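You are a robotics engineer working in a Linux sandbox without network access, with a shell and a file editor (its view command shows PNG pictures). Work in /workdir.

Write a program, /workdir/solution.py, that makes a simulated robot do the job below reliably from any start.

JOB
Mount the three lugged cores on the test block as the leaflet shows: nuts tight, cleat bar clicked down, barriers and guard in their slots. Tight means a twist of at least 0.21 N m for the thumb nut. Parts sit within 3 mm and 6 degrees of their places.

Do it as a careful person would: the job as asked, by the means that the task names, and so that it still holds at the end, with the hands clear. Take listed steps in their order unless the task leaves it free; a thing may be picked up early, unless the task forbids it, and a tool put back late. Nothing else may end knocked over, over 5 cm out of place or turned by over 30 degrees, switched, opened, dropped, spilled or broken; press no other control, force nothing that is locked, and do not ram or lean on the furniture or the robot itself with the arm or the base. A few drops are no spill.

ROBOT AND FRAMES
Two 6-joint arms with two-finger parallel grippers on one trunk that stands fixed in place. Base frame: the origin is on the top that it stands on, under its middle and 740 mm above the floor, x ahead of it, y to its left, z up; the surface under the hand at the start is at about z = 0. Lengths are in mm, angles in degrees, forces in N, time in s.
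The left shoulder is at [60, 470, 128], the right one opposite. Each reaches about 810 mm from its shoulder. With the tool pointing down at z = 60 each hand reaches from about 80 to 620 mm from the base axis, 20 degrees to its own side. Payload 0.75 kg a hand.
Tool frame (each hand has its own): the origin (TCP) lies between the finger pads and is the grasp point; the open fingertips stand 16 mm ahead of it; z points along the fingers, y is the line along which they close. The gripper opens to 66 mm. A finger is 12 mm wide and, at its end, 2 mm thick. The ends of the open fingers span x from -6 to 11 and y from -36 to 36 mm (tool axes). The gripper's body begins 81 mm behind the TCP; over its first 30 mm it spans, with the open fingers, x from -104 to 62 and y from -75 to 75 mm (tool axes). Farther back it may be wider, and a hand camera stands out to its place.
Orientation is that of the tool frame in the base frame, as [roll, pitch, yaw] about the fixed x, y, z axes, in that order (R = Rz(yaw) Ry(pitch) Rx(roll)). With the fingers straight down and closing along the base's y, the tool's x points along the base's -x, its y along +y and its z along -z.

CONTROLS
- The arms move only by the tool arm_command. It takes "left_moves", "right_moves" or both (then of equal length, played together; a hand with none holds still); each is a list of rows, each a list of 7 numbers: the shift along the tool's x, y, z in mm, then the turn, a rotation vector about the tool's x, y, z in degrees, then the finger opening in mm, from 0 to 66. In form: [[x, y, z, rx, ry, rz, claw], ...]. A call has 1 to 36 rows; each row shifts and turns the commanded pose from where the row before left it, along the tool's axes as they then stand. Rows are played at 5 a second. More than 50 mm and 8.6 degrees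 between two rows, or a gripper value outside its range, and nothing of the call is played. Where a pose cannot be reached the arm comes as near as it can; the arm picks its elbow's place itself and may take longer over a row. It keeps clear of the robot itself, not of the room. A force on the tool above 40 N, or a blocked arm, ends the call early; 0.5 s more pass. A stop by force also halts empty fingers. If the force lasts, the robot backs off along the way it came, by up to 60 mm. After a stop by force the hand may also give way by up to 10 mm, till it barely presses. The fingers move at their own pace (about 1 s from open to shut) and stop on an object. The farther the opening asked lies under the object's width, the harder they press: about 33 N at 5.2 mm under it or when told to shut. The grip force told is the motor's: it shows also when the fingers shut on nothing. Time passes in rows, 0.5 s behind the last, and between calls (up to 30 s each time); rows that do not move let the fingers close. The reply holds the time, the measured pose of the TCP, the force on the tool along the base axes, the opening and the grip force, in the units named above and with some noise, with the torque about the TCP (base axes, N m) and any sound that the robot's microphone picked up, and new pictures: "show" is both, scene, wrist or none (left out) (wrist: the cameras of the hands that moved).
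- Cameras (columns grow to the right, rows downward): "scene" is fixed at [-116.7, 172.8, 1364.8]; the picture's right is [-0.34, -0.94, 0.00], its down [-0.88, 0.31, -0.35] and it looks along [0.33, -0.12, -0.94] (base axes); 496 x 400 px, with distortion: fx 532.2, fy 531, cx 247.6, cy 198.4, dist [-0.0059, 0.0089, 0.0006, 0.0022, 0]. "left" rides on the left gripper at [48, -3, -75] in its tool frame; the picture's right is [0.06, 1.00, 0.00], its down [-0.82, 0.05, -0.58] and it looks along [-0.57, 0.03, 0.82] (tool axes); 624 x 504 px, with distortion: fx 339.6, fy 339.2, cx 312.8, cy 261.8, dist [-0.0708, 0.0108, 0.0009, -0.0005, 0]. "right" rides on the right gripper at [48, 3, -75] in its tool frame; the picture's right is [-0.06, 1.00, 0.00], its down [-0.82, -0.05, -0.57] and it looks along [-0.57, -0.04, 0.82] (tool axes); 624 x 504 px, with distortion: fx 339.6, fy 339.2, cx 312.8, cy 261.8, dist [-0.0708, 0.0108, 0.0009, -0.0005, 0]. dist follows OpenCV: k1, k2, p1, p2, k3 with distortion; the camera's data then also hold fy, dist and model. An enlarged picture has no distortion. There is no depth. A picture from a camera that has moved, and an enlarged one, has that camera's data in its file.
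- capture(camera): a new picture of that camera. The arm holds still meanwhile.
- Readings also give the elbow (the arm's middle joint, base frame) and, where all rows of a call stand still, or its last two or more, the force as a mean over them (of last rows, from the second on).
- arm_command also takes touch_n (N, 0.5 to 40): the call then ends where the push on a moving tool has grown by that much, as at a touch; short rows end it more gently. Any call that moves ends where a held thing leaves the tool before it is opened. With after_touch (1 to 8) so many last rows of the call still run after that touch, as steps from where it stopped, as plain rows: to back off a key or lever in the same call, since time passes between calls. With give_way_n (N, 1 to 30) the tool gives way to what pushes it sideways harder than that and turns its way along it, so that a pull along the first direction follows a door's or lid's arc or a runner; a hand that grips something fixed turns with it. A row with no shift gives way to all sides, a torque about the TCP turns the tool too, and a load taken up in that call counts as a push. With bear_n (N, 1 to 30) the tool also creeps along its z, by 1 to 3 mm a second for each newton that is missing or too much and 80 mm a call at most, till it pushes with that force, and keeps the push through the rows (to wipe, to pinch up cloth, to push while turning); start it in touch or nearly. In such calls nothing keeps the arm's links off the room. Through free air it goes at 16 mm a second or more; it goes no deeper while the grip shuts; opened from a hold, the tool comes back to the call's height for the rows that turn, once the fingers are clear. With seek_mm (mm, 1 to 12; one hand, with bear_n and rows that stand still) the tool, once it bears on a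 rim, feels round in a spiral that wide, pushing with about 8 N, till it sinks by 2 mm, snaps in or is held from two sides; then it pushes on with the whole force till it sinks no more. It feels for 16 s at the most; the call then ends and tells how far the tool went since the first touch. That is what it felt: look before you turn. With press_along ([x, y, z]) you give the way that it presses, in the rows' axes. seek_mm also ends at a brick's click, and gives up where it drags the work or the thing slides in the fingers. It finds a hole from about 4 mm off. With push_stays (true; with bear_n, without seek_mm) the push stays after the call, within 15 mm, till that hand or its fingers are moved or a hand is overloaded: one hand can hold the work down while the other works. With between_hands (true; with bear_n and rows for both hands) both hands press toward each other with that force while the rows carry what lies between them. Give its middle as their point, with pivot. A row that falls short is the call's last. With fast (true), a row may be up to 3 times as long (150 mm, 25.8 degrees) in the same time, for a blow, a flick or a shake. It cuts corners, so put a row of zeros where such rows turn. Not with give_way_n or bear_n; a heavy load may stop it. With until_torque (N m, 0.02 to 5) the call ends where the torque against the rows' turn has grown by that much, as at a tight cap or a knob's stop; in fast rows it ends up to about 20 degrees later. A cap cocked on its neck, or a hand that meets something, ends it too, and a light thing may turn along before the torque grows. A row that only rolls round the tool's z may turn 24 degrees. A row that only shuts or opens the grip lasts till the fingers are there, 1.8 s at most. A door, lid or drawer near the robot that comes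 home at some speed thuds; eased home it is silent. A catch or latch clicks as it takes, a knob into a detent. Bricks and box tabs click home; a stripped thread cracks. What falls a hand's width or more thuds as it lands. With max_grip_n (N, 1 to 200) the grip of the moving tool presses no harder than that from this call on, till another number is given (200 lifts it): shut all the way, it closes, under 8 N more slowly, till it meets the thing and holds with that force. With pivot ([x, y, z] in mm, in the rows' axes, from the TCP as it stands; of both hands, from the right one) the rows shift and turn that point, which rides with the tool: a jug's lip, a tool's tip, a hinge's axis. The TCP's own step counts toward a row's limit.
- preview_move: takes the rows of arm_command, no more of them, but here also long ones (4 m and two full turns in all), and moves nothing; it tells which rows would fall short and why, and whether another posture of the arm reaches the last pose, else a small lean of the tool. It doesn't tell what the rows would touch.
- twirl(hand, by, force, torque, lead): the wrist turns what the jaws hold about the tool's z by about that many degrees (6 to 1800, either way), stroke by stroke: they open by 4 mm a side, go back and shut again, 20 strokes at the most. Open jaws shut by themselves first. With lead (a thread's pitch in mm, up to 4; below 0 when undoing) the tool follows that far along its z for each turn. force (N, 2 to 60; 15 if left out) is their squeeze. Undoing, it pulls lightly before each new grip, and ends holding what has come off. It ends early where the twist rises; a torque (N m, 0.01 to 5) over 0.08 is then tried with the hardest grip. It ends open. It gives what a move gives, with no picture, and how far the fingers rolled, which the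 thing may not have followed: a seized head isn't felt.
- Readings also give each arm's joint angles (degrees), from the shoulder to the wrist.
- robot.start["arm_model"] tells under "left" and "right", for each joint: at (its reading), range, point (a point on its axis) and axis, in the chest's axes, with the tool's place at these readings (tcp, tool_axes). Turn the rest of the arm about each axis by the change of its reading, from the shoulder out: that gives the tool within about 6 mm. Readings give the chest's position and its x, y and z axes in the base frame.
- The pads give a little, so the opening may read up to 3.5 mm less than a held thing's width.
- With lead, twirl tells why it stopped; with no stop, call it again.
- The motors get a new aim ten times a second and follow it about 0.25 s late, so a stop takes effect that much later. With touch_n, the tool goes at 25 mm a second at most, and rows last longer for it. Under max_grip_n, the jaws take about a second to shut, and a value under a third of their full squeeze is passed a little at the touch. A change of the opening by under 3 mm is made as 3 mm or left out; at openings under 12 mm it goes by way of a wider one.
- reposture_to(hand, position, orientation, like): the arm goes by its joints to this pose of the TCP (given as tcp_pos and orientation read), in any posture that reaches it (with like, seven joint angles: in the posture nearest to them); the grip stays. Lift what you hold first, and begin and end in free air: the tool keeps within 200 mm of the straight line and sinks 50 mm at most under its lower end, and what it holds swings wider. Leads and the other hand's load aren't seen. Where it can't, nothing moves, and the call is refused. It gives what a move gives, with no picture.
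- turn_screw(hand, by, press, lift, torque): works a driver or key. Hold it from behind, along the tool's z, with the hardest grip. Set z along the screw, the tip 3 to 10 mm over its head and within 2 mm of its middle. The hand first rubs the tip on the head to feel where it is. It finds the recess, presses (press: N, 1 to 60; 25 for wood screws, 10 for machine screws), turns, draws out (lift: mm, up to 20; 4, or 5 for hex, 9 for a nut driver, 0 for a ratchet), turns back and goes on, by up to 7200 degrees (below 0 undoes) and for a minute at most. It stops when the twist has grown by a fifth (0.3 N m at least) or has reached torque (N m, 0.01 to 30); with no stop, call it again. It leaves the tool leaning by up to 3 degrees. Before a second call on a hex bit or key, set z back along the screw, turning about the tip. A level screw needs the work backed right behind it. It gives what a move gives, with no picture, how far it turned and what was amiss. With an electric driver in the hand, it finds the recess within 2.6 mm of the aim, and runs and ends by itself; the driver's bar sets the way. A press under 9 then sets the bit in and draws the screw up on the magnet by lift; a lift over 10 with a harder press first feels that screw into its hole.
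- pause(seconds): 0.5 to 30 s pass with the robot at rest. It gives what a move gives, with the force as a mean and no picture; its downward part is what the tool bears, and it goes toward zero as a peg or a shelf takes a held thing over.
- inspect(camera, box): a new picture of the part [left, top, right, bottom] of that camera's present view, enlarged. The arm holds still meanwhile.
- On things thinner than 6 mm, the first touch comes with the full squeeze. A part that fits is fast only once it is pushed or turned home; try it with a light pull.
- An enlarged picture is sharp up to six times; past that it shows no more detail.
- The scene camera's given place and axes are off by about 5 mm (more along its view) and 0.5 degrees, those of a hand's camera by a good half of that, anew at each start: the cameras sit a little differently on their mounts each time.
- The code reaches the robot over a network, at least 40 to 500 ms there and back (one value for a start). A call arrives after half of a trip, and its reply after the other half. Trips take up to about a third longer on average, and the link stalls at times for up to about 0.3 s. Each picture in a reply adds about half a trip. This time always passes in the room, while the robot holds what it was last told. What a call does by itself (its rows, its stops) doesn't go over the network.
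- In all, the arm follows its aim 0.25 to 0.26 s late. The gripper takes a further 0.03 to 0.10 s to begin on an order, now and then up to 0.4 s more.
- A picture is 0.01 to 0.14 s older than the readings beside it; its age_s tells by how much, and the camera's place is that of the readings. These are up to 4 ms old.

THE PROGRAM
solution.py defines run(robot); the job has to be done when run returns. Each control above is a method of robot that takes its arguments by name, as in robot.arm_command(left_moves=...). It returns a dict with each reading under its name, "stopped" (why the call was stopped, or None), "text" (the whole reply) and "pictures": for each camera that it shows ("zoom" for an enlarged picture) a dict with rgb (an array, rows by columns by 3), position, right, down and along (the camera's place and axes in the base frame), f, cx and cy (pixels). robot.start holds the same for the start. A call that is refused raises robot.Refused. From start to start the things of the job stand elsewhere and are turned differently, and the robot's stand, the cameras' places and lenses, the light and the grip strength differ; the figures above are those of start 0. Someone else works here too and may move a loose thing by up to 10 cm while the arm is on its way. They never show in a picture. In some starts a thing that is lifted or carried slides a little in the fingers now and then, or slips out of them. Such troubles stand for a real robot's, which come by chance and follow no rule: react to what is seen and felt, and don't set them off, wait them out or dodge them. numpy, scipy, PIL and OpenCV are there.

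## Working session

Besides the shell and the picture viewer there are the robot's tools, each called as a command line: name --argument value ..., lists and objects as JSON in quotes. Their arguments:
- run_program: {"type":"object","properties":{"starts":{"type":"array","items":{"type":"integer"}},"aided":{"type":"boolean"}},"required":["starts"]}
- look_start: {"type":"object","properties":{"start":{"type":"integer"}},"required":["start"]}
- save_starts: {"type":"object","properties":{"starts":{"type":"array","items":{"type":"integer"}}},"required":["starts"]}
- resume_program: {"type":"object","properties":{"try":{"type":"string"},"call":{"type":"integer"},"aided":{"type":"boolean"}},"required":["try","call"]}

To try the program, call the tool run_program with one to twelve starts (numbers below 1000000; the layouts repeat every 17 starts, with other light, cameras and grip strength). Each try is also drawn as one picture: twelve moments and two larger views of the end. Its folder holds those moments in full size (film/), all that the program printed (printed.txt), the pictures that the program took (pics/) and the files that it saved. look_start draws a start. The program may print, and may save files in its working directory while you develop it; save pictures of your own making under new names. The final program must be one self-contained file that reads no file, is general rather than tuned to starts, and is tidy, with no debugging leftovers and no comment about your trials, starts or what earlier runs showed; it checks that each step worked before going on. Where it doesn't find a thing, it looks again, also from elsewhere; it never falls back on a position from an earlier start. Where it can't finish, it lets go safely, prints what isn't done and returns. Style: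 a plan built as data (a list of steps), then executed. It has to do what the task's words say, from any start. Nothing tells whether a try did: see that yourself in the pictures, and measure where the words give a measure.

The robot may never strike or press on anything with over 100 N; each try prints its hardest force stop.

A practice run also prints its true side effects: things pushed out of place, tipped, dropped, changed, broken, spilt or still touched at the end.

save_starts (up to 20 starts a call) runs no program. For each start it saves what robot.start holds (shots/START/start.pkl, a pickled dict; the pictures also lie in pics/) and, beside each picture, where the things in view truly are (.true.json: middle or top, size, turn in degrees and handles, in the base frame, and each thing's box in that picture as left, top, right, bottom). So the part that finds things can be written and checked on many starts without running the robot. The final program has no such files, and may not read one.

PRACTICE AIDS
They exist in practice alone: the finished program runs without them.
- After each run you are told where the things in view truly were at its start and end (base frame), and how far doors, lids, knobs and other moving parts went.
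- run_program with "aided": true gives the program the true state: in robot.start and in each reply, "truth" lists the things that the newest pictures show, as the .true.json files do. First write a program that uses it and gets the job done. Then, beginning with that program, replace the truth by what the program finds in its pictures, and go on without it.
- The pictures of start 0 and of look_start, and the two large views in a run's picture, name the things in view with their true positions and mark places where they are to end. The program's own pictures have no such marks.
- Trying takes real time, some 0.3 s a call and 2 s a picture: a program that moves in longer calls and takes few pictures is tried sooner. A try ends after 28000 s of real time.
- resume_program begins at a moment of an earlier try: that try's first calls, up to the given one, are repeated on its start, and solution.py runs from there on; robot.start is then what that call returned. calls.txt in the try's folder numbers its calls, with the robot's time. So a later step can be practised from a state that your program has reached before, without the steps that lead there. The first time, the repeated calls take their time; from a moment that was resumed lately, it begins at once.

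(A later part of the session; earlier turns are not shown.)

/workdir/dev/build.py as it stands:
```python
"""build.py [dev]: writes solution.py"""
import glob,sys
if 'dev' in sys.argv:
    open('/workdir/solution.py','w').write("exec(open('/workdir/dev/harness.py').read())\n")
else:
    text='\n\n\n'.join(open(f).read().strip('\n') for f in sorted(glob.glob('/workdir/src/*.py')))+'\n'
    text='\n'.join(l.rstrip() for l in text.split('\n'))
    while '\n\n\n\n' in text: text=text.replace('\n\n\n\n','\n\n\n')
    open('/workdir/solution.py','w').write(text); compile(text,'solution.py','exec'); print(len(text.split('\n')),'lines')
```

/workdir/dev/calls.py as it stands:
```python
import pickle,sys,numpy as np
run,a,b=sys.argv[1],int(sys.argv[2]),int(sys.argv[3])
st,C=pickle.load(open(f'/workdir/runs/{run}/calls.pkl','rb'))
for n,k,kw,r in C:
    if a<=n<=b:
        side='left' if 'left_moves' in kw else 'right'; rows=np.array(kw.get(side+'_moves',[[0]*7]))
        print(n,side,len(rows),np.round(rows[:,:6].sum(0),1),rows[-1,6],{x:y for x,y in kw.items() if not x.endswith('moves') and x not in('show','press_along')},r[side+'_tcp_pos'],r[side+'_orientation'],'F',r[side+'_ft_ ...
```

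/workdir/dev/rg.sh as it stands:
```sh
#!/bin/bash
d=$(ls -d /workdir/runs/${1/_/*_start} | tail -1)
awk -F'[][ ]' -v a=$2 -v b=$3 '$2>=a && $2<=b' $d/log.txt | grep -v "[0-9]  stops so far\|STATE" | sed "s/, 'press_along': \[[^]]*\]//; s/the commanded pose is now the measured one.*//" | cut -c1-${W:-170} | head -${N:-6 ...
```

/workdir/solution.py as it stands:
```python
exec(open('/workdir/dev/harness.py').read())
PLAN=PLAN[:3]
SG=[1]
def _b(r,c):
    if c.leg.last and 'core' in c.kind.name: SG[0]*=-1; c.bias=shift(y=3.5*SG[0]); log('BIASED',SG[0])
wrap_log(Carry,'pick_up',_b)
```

run_program --starts '[2015,2011,2017,2009]'

```text
start 2015: the program ran to its end; ended at 522 s after 253 calls; force stops 0; side effects: none; picture: runs/061_start2015/film.png
truly, at the start (base frame, mm): lugged core middle [502.0, -45.0, 9.0], turned -14.0 degrees; lugged core middle [132.0, 189.0, 9.0], turned -92.0 degrees; lugged core middle [168.0, 303.0, 9.0], turned -106.0 degrees; phase barrier middle [367.0, -182.0, 42.0], turned -92.0 degrees; phase barrier middle [364.0, -242.0, 42.0], turned -92.0 degrees; terminal guard middle [491.0, 401.0, 47.0], turned -109.0 degrees; thumb nut middle [169.0, 1.0, 9.0], turned 164.0 degrees; thumb nut middle [269.0, -226.0, 9.0], turned -24.0 degrees; thumb nut middle [43.0, -243.0, 9.0], turned -2.0 degrees; cleat bar middle [469.0, -293.0, 12.0], turned 77.0 degrees; slotted plywood holder middle [365.0, -212.0, 13.0], turned -92.0 degrees; leaflet middle [650.0, 20.0, 133.0], turned -90.0 degrees
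truly, at the end (base frame, mm): lugged core middle [306.0, 1.0, 41.0], turned -90.0 degrees; lugged core middle [306.0, -75.0, 41.0], turned -90.0 degrees; lugged core middle [307.0, 75.0, 41.0], turned -90.0 degrees; phase barrier middle [367.0, -182.0, 42.0], turned -92.0 degrees; phase barrier middle [364.0, -242.0, 42.0], turned -92.0 degrees; terminal guard middle [491.0, 401.0, 47.0], turned -109.0 degrees; thumb nut middle [169.0, 1.0, 9.0], turned 164.0 degrees; thumb nut middle [269.0, -226.0, 9.0], turned -24.0 degrees; thumb nut middle [43.0, -243.0, 9.0], turned -2.0 degrees; cleat bar middle [469.0, -293.0, 12.0], turned 77.0 degrees; slotted plywood holder middle [365.0, -212.0, 13.0], turned -92.0 degrees

start 2011: the program ran to its end; ended at 396 s after 193 calls; force stops 0; side effects: none; picture: runs/061_start2011/film.png
truly, at the start (base frame, mm): lugged core middle [308.0, 343.0, 9.0], turned 93.0 degrees; lugged core middle [245.0, 414.0, 9.0], turned -87.0 degrees; lugged core middle [206.0, 521.0, 9.0], turned -28.0 degrees; phase barrier middle [258.0, -72.0, 42.0], turned -77.0 degrees; phase barrier middle [271.0, -130.0, 42.0], turned -77.0 degrees; terminal guard middle [465.0, 565.0, 47.0], turned -10.0 degrees; thumb nut middle [288.0, -206.0, 9.0], turned -70.0 degrees; thumb nut middle [106.0, -94.0, 9.0], turned 140.0 degrees; thumb nut middle [176.0, -145.0, 9.0], turned 93.0 degrees; cleat bar middle [449.0, 144.0, 12.0], turned 113.0 degrees; slotted plywood holder middle [264.0, -101.0, 13.0], turned -77.0 degrees; leaflet middle [634.0, 180.0, 133.0], turned -90.0 degrees
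truly, at the end (base frame, mm): lugged core middle [256.0, 150.0, 41.0], turned -90.0 degrees; lugged core middle [257.0, 75.0, 41.0], turned -90.0 degrees; lugged core middle [257.0, 225.0, 41.0], turned -90.0 degrees; phase barrier middle [258.0, -72.0, 42.0], turned -77.0 degrees; phase barrier middle [271.0, -130.0, 42.0], turned -77.0 degrees; terminal guard middle [465.0, 565.0, 47.0], turned -10.0 degrees; thumb nut middle [288.0, -206.0, 9.0], turned -70.0 degrees; thumb nut middle [106.0, -94.0, 9.0], turned 140.0 degrees; thumb nut middle [176.0, -145.0, 9.0], turned 93.0 degrees; cleat bar middle [449.0, 144.0, 12.0], turned 113.0 degrees

start 2017: the program ran to its end; ended at 447 s after 210 calls; force stops 0; side effects: none; picture: runs/061_start2017/film.png
truly, at the start (base frame, mm): lugged core middle [302.0, 289.0, 9.0], turned -76.0 degrees; lugged core middle [458.0, 513.0, 9.0], turned -108.0 degrees; lugged core middle [133.0, 91.0, 9.0], turned 54.0 degrees; phase barrier middle [372.0, -120.0, 42.0], turned -85.0 degrees; phase barrier middle [377.0, -180.0, 42.0], turned -85.0 degrees; terminal guard middle [475.0, 320.0, 47.0], turned 95.0 degrees; thumb nut middle [161.0, -168.0, 9.0], turned -142.0 degrees; thumb nut middle [490.0, -70.0, 9.0], turned 51.0 degrees; thumb nut middle [306.0, -252.0, 9.0], turned 137.0 degrees; cleat bar middle [426.0, -353.0, 12.0], turned 179.0 degrees; slotted plywood holder middle [375.0, -150.0, 13.0], turned -85.0 degrees; leaflet middle [643.0, 87.0, 133.0], turned -88.0 degrees
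truly, at the end (base frame, mm): lugged core middle [307.0, 101.0, 41.0], turned -90.0 degrees; lugged core middle [307.0, 25.0, 41.0], turned -89.0 degrees; lugged core middle [307.0, 176.0, 41.0], turned -90.0 degrees; phase barrier middle [372.0, -120.0, 42.0], turned -85.0 degrees; phase barrier middle [377.0, -180.0, 42.0], turned -85.0 degrees; terminal guard middle [475.0, 320.0, 47.0], turned 95.0 degrees; thumb nut middle [161.0, -168.0, 9.0], turned -142.0 degrees; thumb nut middle [490.0, -70.0, 9.0], turned 51.0 degrees; thumb nut middle [306.0, -252.0, 9.0], turned 137.0 degrees; cleat bar middle [426.0, -353.0, 12.0], turned 179.0 degrees; slotted plywood holder middle [375.0, -150.0, 13.0], turned -85.0 degrees

start 2009: the program ran to its end; ended at 446 s after 203 calls; force stops 0; side effects: none; picture: runs/061_start2009/film.png
truly, at the start (base frame, mm): lugged core middle [388.0, -152.0, 9.0], turned -145.0 degrees; lugged core middle [235.0, -220.0, 9.0], turned 60.0 degrees; lugged core middle [226.0, -390.0, 9.0], turned -2.0 degrees; phase barrier middle [66.0, 258.0, 42.0], turned 87.0 degrees; phase barrier middle [70.0, 318.0, 42.0], turned 87.0 degrees; terminal guard middle [15.0, -216.0, 47.0], turned 92.0 degrees; thumb nut middle [320.0, -25.0, 9.0], turned -76.0 degrees; thumb nut middle [27.0, 117.0, 9.0], turned -46.0 degrees; thumb nut middle [354.0, 378.0, 9.0], turned -34.0 degrees; cleat bar middle [420.0, 206.0, 12.0], turned -91.0 degrees; slotted plywood holder middle [68.0, 288.0, 13.0], turned 87.0 degrees
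truly, at the end (base frame, mm): lugged core middle [193.0, 1.0, 41.0], turned 90.0 degrees; lugged core middle [193.0, 75.0, 41.0], turned 90.0 degrees; lugged core middle [194.0, -75.0, 41.0], turned 90.0 degrees; phase barrier middle [66.0, 258.0, 42.0], turned 87.0 degrees; phase barrier middle [70.0, 318.0, 42.0], turned 87.0 degrees; terminal guard middle [15.0, -216.0, 47.0], turned 92.0 degrees; thumb nut middle [320.0, -25.0, 9.0], turned -76.0 degrees; thumb nut middle [27.0, 117.0, 9.0], turned -46.0 degrees; thumb nut middle [354.0, 378.0, 9.0], turned -34.0 degrees; cleat bar middle [420.0, 206.0, 12.0], turned -91.0 degrees; slotted plywood holder middle [68.0, 288.0, 13.0], turned 87.0 degrees
```

```bash
cd /workdir && grep -E "spot guard" runs/061_start2015/log.txt | cut -c1-120; python3 dev/calls.py 059_start2015 28 34 | cut -c1-150; python3 dev/calls.py 061_start2015 28 34 | cut -c1-150; python3 dev/sm.py 061; grep -hE "BIASED|ASIDE|GO_IN|CHECK" runs/061_*/log.txt | grep -B2 -A2 ASIDE | cut -c1-130 | head -60
```

```text
[34 102] spot guard (493.3 412.0 0.0 | 70.0 t0.0) -> (479.5 406.3 -1.5 | 71.1 t0.1) [(19, 127), (130, 130), (77, 124), (
29 right 29 [ -15.9  -49.3   11.1    3.     4.7 -207.5] 66.0 {} [395.9, -92.2, 173.0] [-163.6, 13.5, -24.5] F [-8.7, -5.7, -2.5] T [0.05, 0.09, -0.13]
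31 right 28 [ 372.5   75.4 -181.6    7.7   21.2  152.1] 66.0 {} [270.1, -491.7, 267.9] [179.1, -0.2, -178.7] F [5.3, 0.3, 5.0] T [0.08, -0.06, 0.19] w
33 left 14 [-179.3  -82.1  130.7    1.7   -1.1   -0.3] 66.0 {} [461.3, 405.5, 154.0] [-179.3, 3.9, 178.4] F [-8.5, 2.9, -2.7] T [0.12, 0.12, -0.14] w 
29 right 29 [ -16.1  -49.1    8.6    2.8    4.5 -207.5] 66.0 {} [396.0, -92.9, 172.1] [-163.2, 13.4, -24.6] F [-10.3, -8.7, -3.4] T [0.11, 0.02, -0.17
31 right 27 [ 371.3   75.5 -183.5    7.5   21.5  151.9] 66.0 {} [270.6, -491.0, 269.7] [179.3, -0.6, -178.9] F [5.8, 0.2, 4.6] T [0.07, -0.09, 0.16] w
33 left 14 [-1.779e+02 -8.260e+01  1.295e+02  1.600e+00 -1.000e+00  1.000e-01] 66.0 {} [459.3, 404.2, 153.5] [-179.5, 3.9, 178.3] F [-9.8, 2.8, -2.7] 
061_start2009 |red@31 R-+ |yell@104 R-+ |blue@154 R-+
061_start2011 |red@30 L-+ |yell@111 L+ |blue@145 L-+
061_start2015 |red@30 L-+ |yell@121 R-+ |blue@171 Lr+ L-+
061_start2017 |red@29 L-+ |yell@113 L-+ |blue@160 L-+
[72 212] BIASED -1
[85 230]  GO_IN False (0.5 0.3 7.4 6.9 0.3 0.1) F [0.2, -1.5, 19.5]
[91 246]  ASIDE bias (-0.1 1.5 -0.8 -0.1 0.0 -0.0) 81 89 block (0.1 0.1 0.7 0.1 0.1 -0.1) 387 426 pic 90
[100 257]  GO_IN True (0.2 0.3 0.6 0.1 0.2 0.0) F [0.8, 1.7, 8.6]
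[104 263]  CHECK red core (0.3 -0.4 0.1 -0.0 0.1 0.1) 74 82
[120 295] BIASED 1
[135 321]  GO_IN False (1.0 0.7 7.1 7.0 -0.6 -0.3) F [2.1, 1.3, 17.2]
[141 337]  ASIDE bias (-0.0 1.7 -0.7 -0.4 0.0 -0.0) 73 86 block (0.2 -0.6 1.0 0.2 0.1 0.0) 403 464 pic 140
[150 348]  GO_IN True (0.6 0.9 0.6 0.1 -0.1 0.0) F [0.5, 2.0, 7.6]
[154 354]  CHECK yellow core (0.7 0.1 0.0 0.1 0.2 0.0) 72 77
[171 389] BIASED -1
[183 406]  GO_IN False (0.8 0.7 7.0 7.2 -0.7 -0.3) F [3.4, 9.8, 13.2]
[189 421]  ASIDE bias (-0.1 1.0 -0.0 -0.1 0.0 -0.0) 82 87 block (0.4 -1.1 0.7 0.1 0.0 -0.1) 256 325 pic 188
[197 430]  GO_IN True (0.1 0.3 0.5 -0.3 -0.0 -0.1) F [3.7, 11.5, 9.1]
[201 436]  CHECK blue core (0.1 -0.1 0.0 0.0 -0.1 -0.0) 67 76
[77 198] BIASED -1
[89 217]  GO_IN False (0.5 1.6 7.0 6.6 -0.9 0.2) F [0.0, 1.4, 22.3]
[95 233]  ASIDE bias (-0.1 0.8 -0.7 0.3 0.0 -0.0) 75 83 block (0.1 0.1 -0.1 -0.0 -0.0 -0.0) 364 383 pic 94
[107 249]  GO_IN True (-0.6 0.9 -0.1 -0.1 -0.1 0.3) F [3.4, -1.9, 7.0]
[111 255]  CHECK red core (-0.5 0.1 0.0 -0.3 0.1 0.3) 98 108
--
[160 339] BIASED -1
[173 358]  GO_IN False (1.0 1.8 7.1 7.0 -1.4 -0.2) F [-0.4, -0.1, 19.8]
[179 373]  ASIDE bias (-0.0 1.2 -0.2 -0.0 0.0 -0.0) 91 92 block (0.6 -0.6 -1.0 0.1 -0.1 0.0) 313 365 pic 178
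[188 384]  GO_IN True (-0.3 0.8 0.1 -0.1 0.1 0.2) F [2.9, -4.8, 9.4]
[192 390]  CHECK blue core (-0.2 -0.1 0.0 -0.1 -0.2 0.1) 79 87
[89 230] BIASED -1
[104 250]  GO_IN False (1.0 3.0 7.1 6.9 0.1 -0.6) F [-1.1, -0.4, 18.8]
[110 265]  ASIDE bias (-0.0 0.9 -0.4 0.1 0.0 -0.0) 83 89 block (-0.2 -0.1 0.3 0.0 -0.1 -0.1) 375 420 pic 109
[117 273]  GO_IN True (-0.4 1.0 0.2 0.0 -0.1 -0.3) F [0.3, -1.9, 5.0]
[121 279]  CHECK red core (-0.3 0.4 0.0 0.1 -0.1 -0.1) 76 85
[136 305] BIASED 1
[151 326]  GO_IN False (-0.6 2.9 2.0 2.1 0.0 -0.0) F [0.8, -1.7, 8.3]
[157 339]  ASIDE bias (0.0 1.0 1.0 -0.5 -0.0 -0.0) 87 89 block (-0.8 -0.6 -0.7 -0.0 0.2 -0.1) 434 476 pic 156
[167 351]  GO_IN True (-0.6 0.3 1.4 0.3 0.0 -0.1) F [2.0, 3.2, 9.8]
[171 357]  CHECK yellow core (-0.6 -0.2 0.0 0.3 -0.3 -0.1) 55 68
--
[209 446] BIASED -1
[227 474]  GO_IN False (0.2 2.7 7.1 7.4 1.3 -0.5) F [-0.6, -5.9, 9.8]
[233 490]  ASIDE bias (-0.0 0.9 -0.8 -0.3 0.0 -0.0) 81 90 block (-0.7 0.5 1.3 0.0 0.1 -0.1) 300 368 pic 232
[248 510]  GO_IN True (-0.3 -0.0 -0.4 -0.1 0.2 -0.6) F [6.9, -21.4, 2.8]
[252 516]  CHECK blue core (-0.2 -0.4 0.0 0.1 0.3 -0.5) 61 73
[73 198] BIASED -1
[91 231]  GO_IN False (1.2 4.7 7.2 7.2 -0.3 -0.8) F [-2.3, 0.3, 19.4]
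[97 247]  ASIDE bias (-0.1 1.0 -0.2 -0.5 0.0 0.0) 70 88 block (-0.1 0.4 0.7 0.2 -0.0 -0.0) 393 421 pic 96
[109 264]  GO_IN True (-0.8 1.4 -0.0 0.5 -0.3 -0.1) F [1.6, -3.5, 7.5]
[113 271]  CHECK red core (-0.7 0.5 0.0 0.3 -0.2 0.1) 62 71
[128 300] BIASED 1
[140 318]  GO_IN False (0.0 2.9 -0.2 0.0 -0.0 0.4) F [2.0, -1.6, 4.4]
[146 332]  ASIDE bias (-0.1 0.1 0.2 -0.5 0.0 0.0) 72 87 block (-0.1 -0.7 -0.3 0.1 -0.1 0.0) 439 473 pic 145
[156 345]  GO_IN True (-0.7 -0.0 -0.1 0.0 -0.1 0.1) F [1.7, -4.4, 8.9]
[160 352]  CHECK yellow core (-0.6 -0.1 0.0 0.2 -0.2 -0.0) 68 76
[175 381] BIASED -1
[191 408]  GO_IN False (0.9 1.9 7.2 7.0 -0.6 -0.2) F [0.0, 0.4, 15.4]
[197 424]  ASIDE bias (-0.1 1.2 -0.5 -0.2 0.0 -0.0) 90 90 block (-0.3 -1.3 -0.0 0.3 -0.1 -0.0) 302 357 pic 196
[205 434]  GO_IN True (-0.2 0.6 0.3 0.0 -0.2 0.6) F [2.9, -3.7, 7.0]
[209 441]  CHECK blue core (-0.1 -0.2 0.0 0.2 -0.1 0.5) 84 92
```

```bash
cd /workdir && python3 dev/build.py dev
```

```text
(no output)
```

run_program --starts '[2018,2019,2020,2021,2022,2023,2024,2025,2026,2027,2028,2029]'

```text
start 2018: the program ran to its end; ended at 2297 s after 895 calls; force stops 0; side effects: none; picture: runs/062_start2018/film.png
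truly, at the start (base frame, mm): lugged core middle [131.0, 214.0, 9.0], turned -77.0 degrees; lugged core middle [257.0, 433.0, 9.0], turned 37.0 degrees; lugged core middle [368.0, 437.0, 9.0], turned 5.0 degrees; phase barrier middle [215.0, -203.0, 42.0], turned -61.0 degrees; phase barrier middle [244.0, -255.0, 42.0], turned -61.0 degrees; terminal guard middle [481.0, 299.0, 47.0], turned -75.0 degrees; thumb nut middle [398.0, -324.0, 9.0], turned 111.0 degrees; thumb nut middle [413.0, -131.0, 9.0], turned -28.0 degrees; thumb nut middle [276.0, -395.0, 9.0], turned 149.0 degrees; cleat bar middle [462.0, -271.0, 12.0], turned -79.0 degrees; slotted plywood holder middle [230.0, -229.0, 13.0], turned -61.0 degrees; leaflet middle [671.0, 152.0, 133.0], turned -86.0 degrees
truly, at the end (base frame, mm): lugged core middle [307.0, 50.0, 41.0], turned -89.0 degrees; lugged core middle [308.0, -25.0, 41.0], turned -90.0 degrees; lugged core middle [308.0, 125.0, 41.0], turned -90.0 degrees; phase barrier middle [370.0, 87.0, 42.0], turned 90.0 degrees; phase barrier middle [369.0, 13.0, 42.0], turned 90.0 degrees; terminal guard middle [370.0, 50.0, 59.0], turned -90.0 degrees; thumb nut middle [370.0, 50.0, 45.0], turned -90.0 degrees; thumb nut middle [370.0, 125.0, 45.0], turned -49.0 degrees; thumb nut middle [370.0, -25.0, 45.0], turned 125.0 degrees; cleat bar middle [265.0, 50.0, 63.0], turned -90.0 degrees; slotted plywood holder middle [230.0, -229.0, 13.0], turned -61.0 degrees

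start 2019: the program ran to its end; ended at 1986 s after 784 calls; force stops 0; side effects: none; picture: runs/062_start2019/film.png
truly, at the start (base frame, mm): lugged core middle [389.0, 177.0, 9.0], turned -105.0 degrees; lugged core middle [488.0, 36.0, 9.0], turned -13.0 degrees; lugged core middle [253.0, 458.0, 9.0], turned 62.0 degrees; phase barrier middle [378.0, -210.0, 42.0], turned -95.0 degrees; phase barrier middle [373.0, -269.0, 42.0], turned -95.0 degrees; terminal guard middle [477.0, 410.0, 47.0], turned -47.0 degrees; thumb nut middle [268.0, 177.0, 9.0], turned -64.0 degrees; thumb nut middle [261.0, -269.0, 9.0], turned -146.0 degrees; thumb nut middle [200.0, -399.0, 9.0], turned 43.0 degrees; cleat bar middle [536.0, -330.0, 12.0], turned -40.0 degrees; slotted plywood holder middle [375.0, -239.0, 13.0], turned -95.0 degrees; leaflet middle [675.0, 12.0, 133.0], turned -88.0 degrees
truly, at the end (base frame, mm): lugged core middle [306.0, 0.0, 41.0], turned -90.0 degrees; lugged core middle [306.0, -74.0, 41.0], turned -90.0 degrees; lugged core middle [308.0, 75.0, 41.0], turned -90.0 degrees; phase barrier middle [369.0, 37.0, 42.0], turned 90.0 degrees; phase barrier middle [370.0, -38.0, 42.0], turned -90.0 degrees; terminal guard middle [371.0, -1.0, 59.0], turned -90.0 degrees; thumb nut middle [370.0, 75.0, 45.0], turned -47.0 degrees; thumb nut middle [370.0, 0.0, 45.0], turned 170.0 degrees; thumb nut middle [370.0, -75.0, 45.0], turned -178.0 degrees; cleat bar middle [265.0, 0.0, 63.0], turned 90.0 degrees; slotted plywood holder middle [375.0, -239.0, 13.0], turned -95.0 degrees

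start 2020: the program ran to its end; ended at 1769 s after 694 calls; force stops 0; side effects: none; picture: runs/062_start2020/film.png
truly, at the start (base frame, mm): lugged core middle [122.0, 139.0, 9.0], turned -13.0 degrees; lugged core middle [486.0, 531.0, 9.0], turned 77.0 degrees; lugged core middle [241.0, 406.0, 9.0], turned -84.0 degrees; phase barrier middle [375.0, -49.0, 42.0], turned -112.0 degrees; phase barrier middle [353.0, -105.0, 42.0], turned -112.0 degrees; terminal guard middle [464.0, 269.0, 47.0], turned 100.0 degrees; thumb nut middle [510.0, -32.0, 9.0], turned -99.0 degrees; thumb nut middle [332.0, -227.0, 9.0], turned 77.0 degrees; thumb nut middle [132.0, -175.0, 9.0], turned -173.0 degrees; cleat bar middle [557.0, -247.0, 12.0], turned 60.0 degrees; slotted plywood holder middle [364.0, -77.0, 13.0], turned -112.0 degrees; leaflet middle [657.0, 195.0, 133.0], turned -90.0 degrees
truly, at the end (base frame, mm): lugged core middle [307.0, 151.0, 41.0], turned -90.0 degrees; lugged core middle [308.0, 75.0, 41.0], turned -90.0 degrees; lugged core middle [308.0, 225.0, 41.0], turned -90.0 degrees; phase barrier middle [371.0, 188.0, 42.0], turned 90.0 degrees; phase barrier middle [371.0, 113.0, 42.0], turned -90.0 degrees; terminal guard middle [371.0, 149.0, 59.0], turned 90.0 degrees; thumb nut middle [370.0, 225.0, 45.0], turned -93.0 degrees; thumb nut middle [370.0, 150.0, 45.0], turned 141.0 degrees; thumb nut middle [370.0, 75.0, 45.0], turned -50.0 degrees; cleat bar middle [265.0, 150.0, 63.0], turned 90.0 degrees

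start 2021: the program ran to its end; ended at 1700 s after 650 calls; force stops 0; side effects: none; picture: runs/062_start2021/film.png
truly, at the start (base frame, mm): lugged core middle [488.0, 52.0, 9.0], turned -27.0 degrees; lugged core middle [355.0, 245.0, 9.0], turned 129.0 degrees; lugged core middle [189.0, 300.0, 9.0], turned 67.0 degrees; phase barrier middle [355.0, -284.0, 42.0], turned -114.0 degrees; phase barrier middle [331.0, -339.0, 42.0], turned -114.0 degrees; terminal guard middle [489.0, 349.0, 47.0], turned 91.0 degrees; thumb nut middle [325.0, -177.0, 9.0], turned 97.0 degrees; thumb nut middle [220.0, -301.0, 9.0], turned 156.0 degrees; thumb nut middle [244.0, -195.0, 9.0], turned -116.0 degrees; cleat bar middle [499.0, -201.0, 12.0], turned -109.0 degrees; slotted plywood holder middle [343.0, -311.0, 13.0], turned -114.0 degrees; leaflet middle [677.0, -11.0, 133.0], turned -87.0 degrees
truly, at the end (base frame, mm): lugged core middle [307.0, 0.0, 41.0], turned -90.0 degrees; lugged core middle [307.0, -75.0, 41.0], turned -90.0 degrees; lugged core middle [308.0, 75.0, 41.0], turned -90.0 degrees; phase barrier middle [370.0, 37.0, 42.0], turned 90.0 degrees; phase barrier middle [371.0, -37.0, 42.0], turned -90.0 degrees; terminal guard middle [370.0, 0.0, 59.0], turned 90.0 degrees; thumb nut middle [370.0, 75.0, 45.0], turned -154.0 degrees; thumb nut middle [370.0, -75.0, 45.0], turned 114.0 degrees; thumb nut middle [370.0, 0.0, 45.0], turned -168.0 degrees; cleat bar middle [265.0, 0.0, 63.0], turned -90.0 degrees; slotted plywood holder middle [342.0, -313.0, 13.0], turned -114.0 degrees

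start 2022: the program ran to its end; ended at 1872 s after 672 calls; force stops 0; side effects: none; picture: runs/062_start2022/film.png
truly, at the start (base frame, mm): lugged core middle [325.0, 160.0, 9.0], turned 130.0 degrees; lugged core middle [80.0, -73.0, 9.0], turned -173.0 degrees; lugged core middle [296.0, 312.0, 9.0], turned -76.0 degrees; phase barrier middle [300.0, -307.0, 42.0], turned -99.0 degrees; phase barrier middle [291.0, -367.0, 42.0], turned -99.0 degrees; terminal guard middle [441.0, 237.0, 47.0], turned 90.0 degrees; thumb nut middle [467.0, -145.0, 9.0], turned 28.0 degrees; thumb nut middle [146.0, -329.0, 9.0], turned -71.0 degrees; thumb nut middle [570.0, -342.0, 9.0], turned -105.0 degrees; cleat bar middle [472.0, -294.0, 12.0], turned 76.0 degrees; slotted plywood holder middle [296.0, -337.0, 13.0], turned -99.0 degrees; leaflet middle [653.0, -97.0, 133.0], turned -90.0 degrees
truly, at the end (base frame, mm): lugged core middle [306.0, -100.0, 41.0], turned -90.0 degrees; lugged core middle [306.0, -175.0, 41.0], turned -90.0 degrees; lugged core middle [307.0, -25.0, 41.0], turned -90.0 degrees; phase barrier middle [370.0, -62.0, 42.0], turned -90.0 degrees; phase barrier middle [369.0, -137.0, 42.0], turned -90.0 degrees; terminal guard middle [371.0, -101.0, 59.0], turned 90.0 degrees; thumb nut middle [370.0, -25.0, 45.0], turned 7.0 degrees; thumb nut middle [370.0, -175.0, 45.0], turned -164.0 degrees; thumb nut middle [370.0, -100.0, 45.0], turned -52.0 degrees; cleat bar middle [265.0, -100.0, 63.0], turned 90.0 degrees; slotted plywood holder middle [295.0, -339.0, 13.0], turned -99.0 degrees

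start 2023: the program ran to its end; ended at 1943 s after 684 calls; force stops 0; side effects: none; picture: runs/062_start2023/film.png
truly, at the start (base frame, mm): lugged core middle [351.0, 230.0, 9.0], turned -73.0 degrees; lugged core middle [132.0, 240.0, 9.0], turned -168.0 degrees; lugged core middle [364.0, 359.0, 9.0], turned -110.0 degrees; phase barrier middle [362.0, -231.0, 42.0], turned -66.0 degrees; phase barrier middle [387.0, -285.0, 42.0], turned -66.0 degrees; terminal guard middle [326.0, 19.0, 47.0], turned -170.0 degrees; thumb nut middle [470.0, -98.0, 9.0], turned -129.0 degrees; thumb nut middle [316.0, -426.0, 9.0], turned -156.0 degrees; thumb nut middle [130.0, -335.0, 9.0], turned -39.0 degrees; cleat bar middle [480.0, -241.0, 12.0], turned 83.0 degrees; slotted plywood holder middle [374.0, -258.0, 13.0], turned -66.0 degrees; leaflet middle [674.0, 36.0, 133.0], turned -90.0 degrees
truly, at the end (base frame, mm): lugged core middle [307.0, -1.0, 41.0], turned -90.0 degrees; lugged core middle [307.0, -75.0, 41.0], turned -91.0 degrees; lugged core middle [307.0, 75.0, 41.0], turned -90.0 degrees; phase barrier middle [370.0, 38.0, 42.0], turned 90.0 degrees; phase barrier middle [370.0, -37.0, 42.0], turned -90.0 degrees; terminal guard middle [370.0, 0.0, 59.0], turned 90.0 degrees; thumb nut middle [370.0, 75.0, 45.0], turned 147.0 degrees; thumb nut middle [370.0, -75.0, 45.0], turned 115.0 degrees; thumb nut middle [370.0, 0.0, 45.0], turned 64.0 degrees; cleat bar middle [265.0, 0.0, 63.0], turned 90.0 degrees; slotted plywood holder middle [374.0, -258.0, 13.0], turned -66.0 degrees

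start 2024: the program ran to its end; ended at 667 s after 256 calls; force stops 0; side effects: none; picture: runs/062_start2024/film.png
truly, at the start (base frame, mm): lugged core middle [102.0, 179.0, 9.0], turned -82.0 degrees; lugged core middle [292.0, 276.0, 9.0], turned -86.0 degrees; lugged core middle [121.0, 293.0, 9.0], turned -63.0 degrees; phase barrier middle [278.0, -183.0, 42.0], turned -88.0 degrees; phase barrier middle [279.0, -243.0, 42.0], turned -88.0 degrees; terminal guard middle [423.0, 463.0, 47.0], turned 59.0 degrees; thumb nut middle [467.0, 117.0, 9.0], turned -100.0 degrees; thumb nut middle [427.0, -89.0, 9.0], turned 95.0 degrees; thumb nut middle [201.0, -169.0, 9.0], turned 95.0 degrees; cleat bar middle [461.0, -264.0, 12.0], turned 173.0 degrees; slotted plywood holder middle [278.0, -213.0, 13.0], turned -88.0 degrees; leaflet middle [620.0, 109.0, 133.0], turned -89.0 degrees
truly, at the end (base frame, mm): lugged core middle [258.0, 50.0, 41.0], turned -90.0 degrees; lugged core middle [258.0, -25.0, 41.0], turned -90.0 degrees; lugged core middle [258.0, 125.0, 41.0], turned -90.0 degrees; phase barrier middle [278.0, -183.0, 42.0], turned -88.0 degrees; phase barrier middle [279.0, -243.0, 42.0], turned -88.0 degrees; terminal guard middle [423.0, 463.0, 47.0], turned 59.0 degrees; thumb nut middle [510.0, 116.0, 9.0], turned -78.0 degrees; thumb nut middle [427.0, -89.0, 9.0], turned 95.0 degrees; thumb nut middle [201.0, -169.0, 9.0], turned 95.0 degrees; cleat bar middle [461.0, -264.0, 12.0], turned 173.0 degrees; slotted plywood holder middle [278.0, -213.0, 13.0], turned -88.0 degrees
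Stopped: neither hand can get at the fallen thumb nut. Not done: thumb nut tight on the red core; thumb nut tight on the yellow core; thumb nut tight on the blue core; cleat bar clicked down; barrier between red and yellow; barrier between yellow and blue; guard in its slots.

start 2025: the program ran to its end; ended at 2422 s after 883 calls; force stops 0; side effects: none; picture: runs/062_start2025/film.png
truly, at the start (base frame, mm): lugged core middle [127.0, 154.0, 9.0], turned -88.0 degrees; lugged core middle [375.0, 256.0, 9.0], turned -90.0 degrees; lugged core middle [330.0, 444.0, 9.0], turned -110.0 degrees; phase barrier middle [346.0, -190.0, 42.0], turned -92.0 degrees; phase barrier middle [343.0, -250.0, 42.0], turned -92.0 degrees; terminal guard middle [588.0, 395.0, 47.0], turned -141.0 degrees; thumb nut middle [315.0, -120.0, 9.0], turned 155.0 degrees; thumb nut middle [302.0, -317.0, 9.0], turned -147.0 degrees; thumb nut middle [230.0, -318.0, 9.0], turned 112.0 degrees; cleat bar middle [444.0, -233.0, 12.0], turned 94.0 degrees; slotted plywood holder middle [345.0, -220.0, 13.0], turned -92.0 degrees; leaflet middle [670.0, 36.0, 133.0], turned -89.0 degrees
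truly, at the end (base frame, mm): lugged core middle [307.0, 51.0, 41.0], turned -90.0 degrees; lugged core middle [308.0, -25.0, 41.0], turned -90.0 degrees; lugged core middle [308.0, 125.0, 41.0], turned -90.0 degrees; phase barrier middle [370.0, 88.0, 42.0], turned 90.0 degrees; phase barrier middle [369.0, 12.0, 42.0], turned 90.0 degrees; terminal guard middle [370.0, 50.0, 59.0], turned 90.0 degrees; thumb nut middle [370.0, 125.0, 45.0], turned 63.0 degrees; thumb nut middle [370.0, 50.0, 45.0], turned 118.0 degrees; thumb nut middle [370.0, -25.0, 45.0], turned 70.0 degrees; cleat bar middle [265.0, 50.0, 63.0], turned 90.0 degrees; slotted plywood holder middle [345.0, -220.0, 13.0], turned -92.0 degrees

start 2026: the program ran to its end; ended at 2279 s after 852 calls; force stops 0; side effects: none; picture: runs/062_start2026/film.png
truly, at the start (base frame, mm): lugged core middle [388.0, -152.0, 9.0], turned -145.0 degrees; lugged core middle [235.0, -220.0, 9.0], turned 60.0 degrees; lugged core middle [226.0, -390.0, 9.0], turned -2.0 degrees; phase barrier middle [66.0, 258.0, 42.0], turned 87.0 degrees; phase barrier middle [70.0, 318.0, 42.0], turned 87.0 degrees; terminal guard middle [15.0, -216.0, 47.0], turned 92.0 degrees; thumb nut middle [320.0, -25.0, 9.0], turned -76.0 degrees; thumb nut middle [26.0, 117.0, 9.0], turned -46.0 degrees; thumb nut middle [354.0, 378.0, 9.0], turned -34.0 degrees; cleat bar middle [420.0, 206.0, 12.0], turned -91.0 degrees; slotted plywood holder middle [68.0, 288.0, 13.0], turned 87.0 degrees
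truly, at the end (base frame, mm): lugged core middle [192.0, 0.0, 41.0], turned 90.0 degrees; lugged core middle [193.0, 75.0, 41.0], turned 90.0 degrees; lugged core middle [192.0, -75.0, 41.0], turned 90.0 degrees; phase barrier middle [131.0, -38.0, 42.0], turned 90.0 degrees; phase barrier middle [129.0, 38.0, 42.0], turned 90.0 degrees; terminal guard middle [130.0, 0.0, 59.0], turned 90.0 degrees; thumb nut middle [130.0, -75.0, 45.0], turned 140.0 degrees; thumb nut middle [130.0, 0.0, 45.0], turned -77.0 degrees; thumb nut middle [130.0, 75.0, 45.0], turned -86.0 degrees; cleat bar middle [235.0, 0.0, 63.0], turned -90.0 degrees; slotted plywood holder middle [68.0, 288.0, 13.0], turned 87.0 degrees

start 2027: the program ran to its end; ended at 1796 s after 699 calls; force stops 0; side effects: none; picture: runs/062_start2027/film.png
truly, at the start (base frame, mm): lugged core middle [256.0, 338.0, 9.0], turned 23.0 degrees; lugged core middle [384.0, 333.0, 9.0], turned -174.0 degrees; lugged core middle [464.0, -25.0, 9.0], turned -7.0 degrees; phase barrier middle [315.0, -196.0, 42.0], turned -100.0 degrees; phase barrier middle [304.0, -255.0, 42.0], turned -100.0 degrees; terminal guard middle [464.0, 375.0, 47.0], turned 91.0 degrees; thumb nut middle [174.0, 6.0, 9.0], turned -63.0 degrees; thumb nut middle [203.0, -264.0, 9.0], turned -3.0 degrees; thumb nut middle [575.0, -252.0, 9.0], turned 14.0 degrees; cleat bar middle [443.0, -231.0, 12.0], turned -93.0 degrees; slotted plywood holder middle [309.0, -226.0, 13.0], turned -100.0 degrees; leaflet middle [639.0, 108.0, 133.0], turned -89.0 degrees
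truly, at the end (base frame, mm): lugged core middle [307.0, 0.0, 41.0], turned -90.0 degrees; lugged core middle [307.0, -75.0, 41.0], turned -91.0 degrees; lugged core middle [306.0, 75.0, 41.0], turned -90.0 degrees; phase barrier middle [370.0, 38.0, 42.0], turned 90.0 degrees; phase barrier middle [370.0, -37.0, 42.0], turned -90.0 degrees; terminal guard middle [370.0, 0.0, 59.0], turned -90.0 degrees; thumb nut middle [370.0, 75.0, 45.0], turned 83.0 degrees; thumb nut middle [370.0, 0.0, 45.0], turned -64.0 degrees; thumb nut middle [370.0, -75.0, 45.0], turned -21.0 degrees; cleat bar middle [265.0, 0.0, 63.0], turned -90.0 degrees; slotted plywood holder middle [309.0, -227.0, 13.0], turned -100.0 degrees

start 2028: the program ran to its end; ended at 2000 s after 716 calls; force stops 0; side effects: none; picture: runs/062_start2028/film.png
truly, at the start (base frame, mm): lugged core middle [308.0, 343.0, 9.0], turned 93.0 degrees; lugged core middle [245.0, 414.0, 9.0], turned -87.0 degrees; lugged core middle [206.0, 521.0, 9.0], turned -28.0 degrees; phase barrier middle [258.0, -72.0, 42.0], turned -77.0 degrees; phase barrier middle [271.0, -130.0, 42.0], turned -77.0 degrees; terminal guard middle [465.0, 565.0, 47.0], turned -10.0 degrees; thumb nut middle [288.0, -206.0, 9.0], turned -70.0 degrees; thumb nut middle [106.0, -94.0, 9.0], turned 140.0 degrees; thumb nut middle [176.0, -145.0, 9.0], turned 93.0 degrees; cleat bar middle [449.0, 144.0, 12.0], turned 113.0 degrees; slotted plywood holder middle [264.0, -101.0, 13.0], turned -77.0 degrees; leaflet middle [634.0, 180.0, 133.0], turned -90.0 degrees
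truly, at the end (base frame, mm): lugged core middle [258.0, 150.0, 41.0], turned -90.0 degrees; lugged core middle [257.0, 75.0, 41.0], turned -90.0 degrees; lugged core middle [257.0, 226.0, 41.0], turned -90.0 degrees; phase barrier middle [320.0, 188.0, 42.0], turned -90.0 degrees; phase barrier middle [321.0, 113.0, 42.0], turned 90.0 degrees; terminal guard middle [321.0, 150.0, 59.0], turned -90.0 degrees; thumb nut middle [320.0, 75.0, 45.0], turned 155.0 degrees; thumb nut middle [320.0, 225.0, 45.0], turned 84.0 degrees; thumb nut middle [320.0, 150.0, 45.0], turned 130.0 degrees; cleat bar middle [215.0, 150.0, 63.0], turned 90.0 degrees

start 2029: the program ran to its end; ended at 1830 s after 693 calls; force stops 0; side effects: none; picture: runs/062_start2029/film.png
truly, at the start (base frame, mm): lugged core middle [117.0, -71.0, 9.0], turned -160.0 degrees; lugged core middle [287.0, 130.0, 9.0], turned -113.0 degrees; lugged core middle [141.0, 217.0, 9.0], turned -141.0 degrees; phase barrier middle [393.0, -321.0, 42.0], turned -93.0 degrees; phase barrier middle [389.0, -380.0, 42.0], turned -93.0 degrees; terminal guard middle [485.0, 112.0, 47.0], turned 96.0 degrees; thumb nut middle [118.0, -270.0, 9.0], turned -132.0 degrees; thumb nut middle [244.0, -332.0, 9.0], turned -119.0 degrees; thumb nut middle [490.0, -160.0, 9.0], turned 18.0 degrees; cleat bar middle [336.0, -243.0, 12.0], turned 1.0 degrees; slotted plywood holder middle [391.0, -350.0, 13.0], turned -93.0 degrees
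truly, at the end (base frame, mm): lugged core middle [306.0, -99.0, 41.0], turned -90.0 degrees; lugged core middle [307.0, -175.0, 41.0], turned -90.0 degrees; lugged core middle [307.0, -25.0, 41.0], turned -90.0 degrees; phase barrier middle [369.0, -62.0, 42.0], turned -90.0 degrees; phase barrier middle [369.0, -138.0, 42.0], turned -90.0 degrees; terminal guard middle [370.0, -100.0, 59.0], turned 90.0 degrees; thumb nut middle [370.0, -175.0, 45.0], turned 153.0 degrees; thumb nut middle [370.0, -100.0, 45.0], turned -165.0 degrees; thumb nut middle [370.0, -25.0, 45.0], turned -19.0 degrees; cleat bar middle [265.0, -100.0, 63.0], turned 90.0 degrees; slotted plywood holder middle [391.0, -350.0, 13.0], turned -93.0 degrees
```

```bash
cd /workdir && python3 dev/sm.py 062 520; W=170 N=50 dev/rg.sh 062_2024 160 260 | cut -c1-170
```

```text
062_start2018 |red@29 L+ |yell@90 L+ |blue@124 L+ |nut@162 R+ <202:the thumb nut doesn't sit in its place> |nut@202 Lr+ <259:the red core doesn't sit in its place> |red@259 Lr+ L+ |nut@337 Lr+ L+ T |nut@479 R+ T |nut@598 R+ T |clea@721 R+ |barr@761 R+ |barr@811 R+ |guar@852 L+
062_start2019 |red@30 L+ |yell@183 L+ |blue@221 R+ |nut@256 L+ T |nut@367 R+ T |nut@520 R+ T |clea@630 R+ |barr@667 R+ |barr@703 R+ |guar@740 L+
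062_start2020 |red@29 L+ |yell@92 L+ |blue@123 L+ |nut@157 L+ T |nut@268 Rr+ L+ T |nut@401 R+ T |clea@514 R <528:the fingers didn't close on the cleat bar> |clea@530 R+ chk(-2.3 0.0 0.0 -0.1 -0.2 -0.0) |barr@566 L+ |barr@604 L+ |guar@640 L-+
062_start2021 |red@29 L+ |yell@87 R+ |blue@121 L <125:the blue core is no longer where it was> |blue@126 L+ L+ |nut@193 R+ T |nut@296 R+ T |nut@396 R+ T |clea@494 R+ |barr@533 R+ |barr@570 R+ |guar@608 L+
062_start2022 |red@31 L+ |yell@94 R+ |blue@130 Rr+ R+ |nut@188 R+ T |nut@293 R+ T |nut@403 R+ T |clea@508 R+ |barr@541 R+ |barr@579 R+ |guar@613 L-+
062_start2023 |red@28 R+ L+ |yell@118 L+ |blue@150 L+ |nut@183 R+ T |nut@291 R <295:the guard is no longer where it was> |nut@296 R+ R+ T |nut@433 R+ T |clea@534 R+ |barr@569 R+ |barr@605 R+ |guar@643 R+
062_start2024 |red@30 L [STOP73] <73:the red core slipped out of the fingers> |red@75 Lr+ L+ |yell@145 L <151:the yellow core is no longer where it was> |yell@152 L+ |blue@187 L+ |nut@222 L [STOP238] <238:the thumb nut slipped out of the fingers> |nut@240 <251:neither hand can get at the fallen thumb nut> |nut@251 <255:neither hand can get at the fallen thumb nut>
062_start2025 |red@30 L+ |yell@180 L+ |blue@233 L [STOP262] <262:the blue core slipped out of the fingers> |blue@264 L+ |nut@341 L+ T |nut@479 R+ T |nut@583 R+ T |clea@695 R+ |barr@739 R+ |barr@784 R+ |guar@823 L-+
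062_start2026 |red@28 R+ |yell@86 R+ |blue@120 R+ |nut@154 R [STOP173] <173:the thumb nut slipped out of the fingers> |nut@175 Rr+ R+ T |nut@349 L+ T |nut@482 L <488:the thumb nut is no longer where it was> |nut@489 L [STOP509] <509:the thumb nut slipped out of the fingers> |nut@511 Lr+ Lr+ L+ T |clea@703 L+ |barr@738 L+ |barr@773 L+ |guar@808 R+
062_start2027 |red@29 L [STOP70] <70:the red core slipped out of the fingers> |red@72 L+ |yell@118 L+ |blue@150 L+ L+ |nut@218 L+ T |nut@327 R+ T |nut@431 R+ T |clea@531 R+ |barr@571 R+ <607:the barrier doesn't sit in its place> |barr@607 |barr@614 R+ |guar@655 L+
062_start2028 |red@30 L+ |yell@88 L+ |blue@120 L+ |nut@152 L+ T |nut@265 Rr+ L+ T |nut@395 R+ T |clea@497 L+ |barr@532 L+ |barr@566 Rr <570:the barrier is no longer where it was> |barr@571 Rr+ L+ |guar@677 L+
062_start2029 |red@30 L+ |yell@90 R+ |blue@126 Lr+ R+ |nut@185 R+ T |nut@307 R+ T |nut@409 R+ T |clea@508 R+ |barr@546 R+ |barr@582 R+ |guar@618 L--+
[160 389]  part (-0.2 1.0 -1.2 0.3 0.0 -0.2) 90 91
[162 391]  part (-0.2 -0.0 0.6 0.4 0.0 0.1) 84 87
[165 395]  settled 2 el 136 (0.1 0.8 -1.0) (-0.1 -0.2 0.2)
[167 398]  lowered -1.8 True F [-0.4, -0.6, 4.1]
[171 404]  hold (0.8 -0.0 -2.8 0.0 -0.2 -0.1) 59 75 w 16.8
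[173 408]  hold (0.8 -0.0 -2.8 0.0 -0.2 -0.1) 58 74 w 16.8
[173 408]    block (-0.5 0.0 -0.2 0.1 0.1 0.1) 206 228 part off (-1.6 2.0 55.1 -0.3 0.2 -0.1)
[175 410]  hold (0.8 -0.0 -2.8 0.0 -0.2 -0.1) 57 74 w 16.8
[175 410]    block (-0.6 0.1 -0.2 0.1 0.1 0.1) 175 184 part off (0.7 -1.6 33.9 -0.0 0.0 0.1)
[177 411]  hold (0.8 -0.0 -2.8 0.0 -0.2 -0.1) 58 74 w 16.8
[177 411]    block (-0.4 0.3 0.0 0.1 0.1 0.2) 156 160 part off (0.7 -1.4 23.6 0.3 -0.2 -0.3)
[179 414]  settled 2 el 84 (0.2 0.2 -0.2) (-0.5 0.2 0.3)
[182 419]  lowered 0.2 True F [-0.7, -0.7, 5.0]
[183 419]  hold (0.8 -0.0 -2.8 0.0 -0.2 -0.1) 54 60 w 16.8
[183 419]    block (-0.5 0.2 -0.0 0.1 0.1 0.1) 134 145 part off (-0.3 1.0 -0.2 -0.1 0.1 -0.2)
[183 419]  GO_IN True (-0.3 1.0 -0.2 -0.1 0.1 -0.2) F [-0.7, -0.7, 5.0]
[187 425]  CHECK yellow core (-0.3 1.2 0.0 0.2 0.3 -0.2) 69 76
[187 425] STEP blue core on its stud
[189 430] PICK blue core left grasp (0.0 1.0 20.0 -127.3 127.3 0.0) cost 0.0 0.3 open 40 40 (290.4 273.9 0.0 | -86.2 t0.0) -> (255.5 -26.5 32.0 | -90.0 t0.0) 
[191 436]  part (-1.0 0.7 -0.2 0.4 0.0 0.1) 90 90
[193 438]  part (-0.1 0.1 0.5 0.5 -0.1 0.0) 83 87
[197 444]  settled 3 el 127 (0.4 -0.8 0.0) (0.1 0.1 -0.2)
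[199 447]  lowered -1.2 True F [0.7, -0.8, 4.3]
[203 452]  hold (0.4 -0.1 -2.1 -0.2 -0.6 0.2) 64 75 w 16.8
[205 458]  hold (0.4 -0.1 -2.1 -0.2 -0.6 0.2) 65 75 w 16.8
[205 458]    block (-0.5 0.2 -0.3 0.1 0.1 0.1) 145 154 part off (0.8 1.8 56.9 0.0 -0.2 0.2)
[207 460]  hold (0.4 -0.1 -2.1 -0.2 -0.6 0.2) 58 75 w 16.8
[207 460]    block (-0.4 0.1 -0.3 0.1 0.1 0.1) 116 124 part off (-0.8 -1.4 32.8 -0.0 0.2 0.4)
[209 462]  hold (0.4 -0.1 -2.1 -0.2 -0.6 0.2) 60 75 w 16.8
[209 462]    block (-0.6 0.1 -0.4 0.1 0.1 0.1) 99 103 part off (1.1 -0.5 25.0 -0.1 -0.1 -0.1)
[214 470]  settled 5 el 59 (-0.6 0.4 -1.4) (-0.7 0.2 0.1)
[217 474]  lowered 0.9 True F [-0.2, -1.3, 5.1]
[218 474]  hold (0.4 -0.1 -2.1 -0.2 -0.6 0.2) 57 63 w 16.8
[218 474]    block (-0.6 0.0 -0.3 0.3 -0.0 0.1) 102 109 part off (-0.4 0.5 0.3 -0.1 0.2 -0.2)
[218 474]  GO_IN True (-0.4 0.5 0.3 -0.1 0.2 -0.2) F [-0.2, -1.3, 5.1]
[222 480]  CHECK blue core (-0.4 0.8 0.0 0.2 0.2 -0.1) 61 72
[222 480] STEP thumb nut tight on the red core
[226 496]  CHECK red core (0.2 1.0 0.0 0.6 -0.6 0.2) 94 100
[226 496] PICK thumb nut left grasp (1.0 0.0 23.0 0.0 180.0 0.0) cost 0.3 0.0 open 51 51 (465.8 114.9 0.0 | -158.0 t0.0) -> (318.3 123.6 43.0 | -12.0 t0.0) 
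[228 514]  part (0.2 -0.7 0.7 -0.0 0.0 -0.0) 65 66
[230 516]  part (-0.4 -0.0 0.5 -0.0 0.1 -0.0) 65 66
[234 522]  settled 3 el 60 (0.3 -0.6 0.6) (0.2 -0.2 0.3)
[235 524]  lowered -0.9 True F [-0.1, -0.6, 3.2]
[238 529]   arm_command left [466.4, 116.3, 74.6]  9 STOP stopped in row 9 (left hand): the held thing left the tool; 
[238 529] TROUBLE in play : the thumb nut slipped out of the fingers
[240 534] STEP thumb nut tight on the red core
[249 555]  anyhow thumb nut* [245, 247, 249] 70 (509.1 113.5 19.1 | 145.6 t175.8) 205 220
[249 555] FALLEN thumb nut (504.9 111.0 16.0) -> (509.1 113.5 18.9 | 145.6 t175.8) True ('truth', [])
[251 588]  CHECK red core (-0.2 0.6 0.0 0.8 -0.2 0.0) 90 110
[251 588] TROUBLE in mount : neither hand can get at the fallen thumb nut
```

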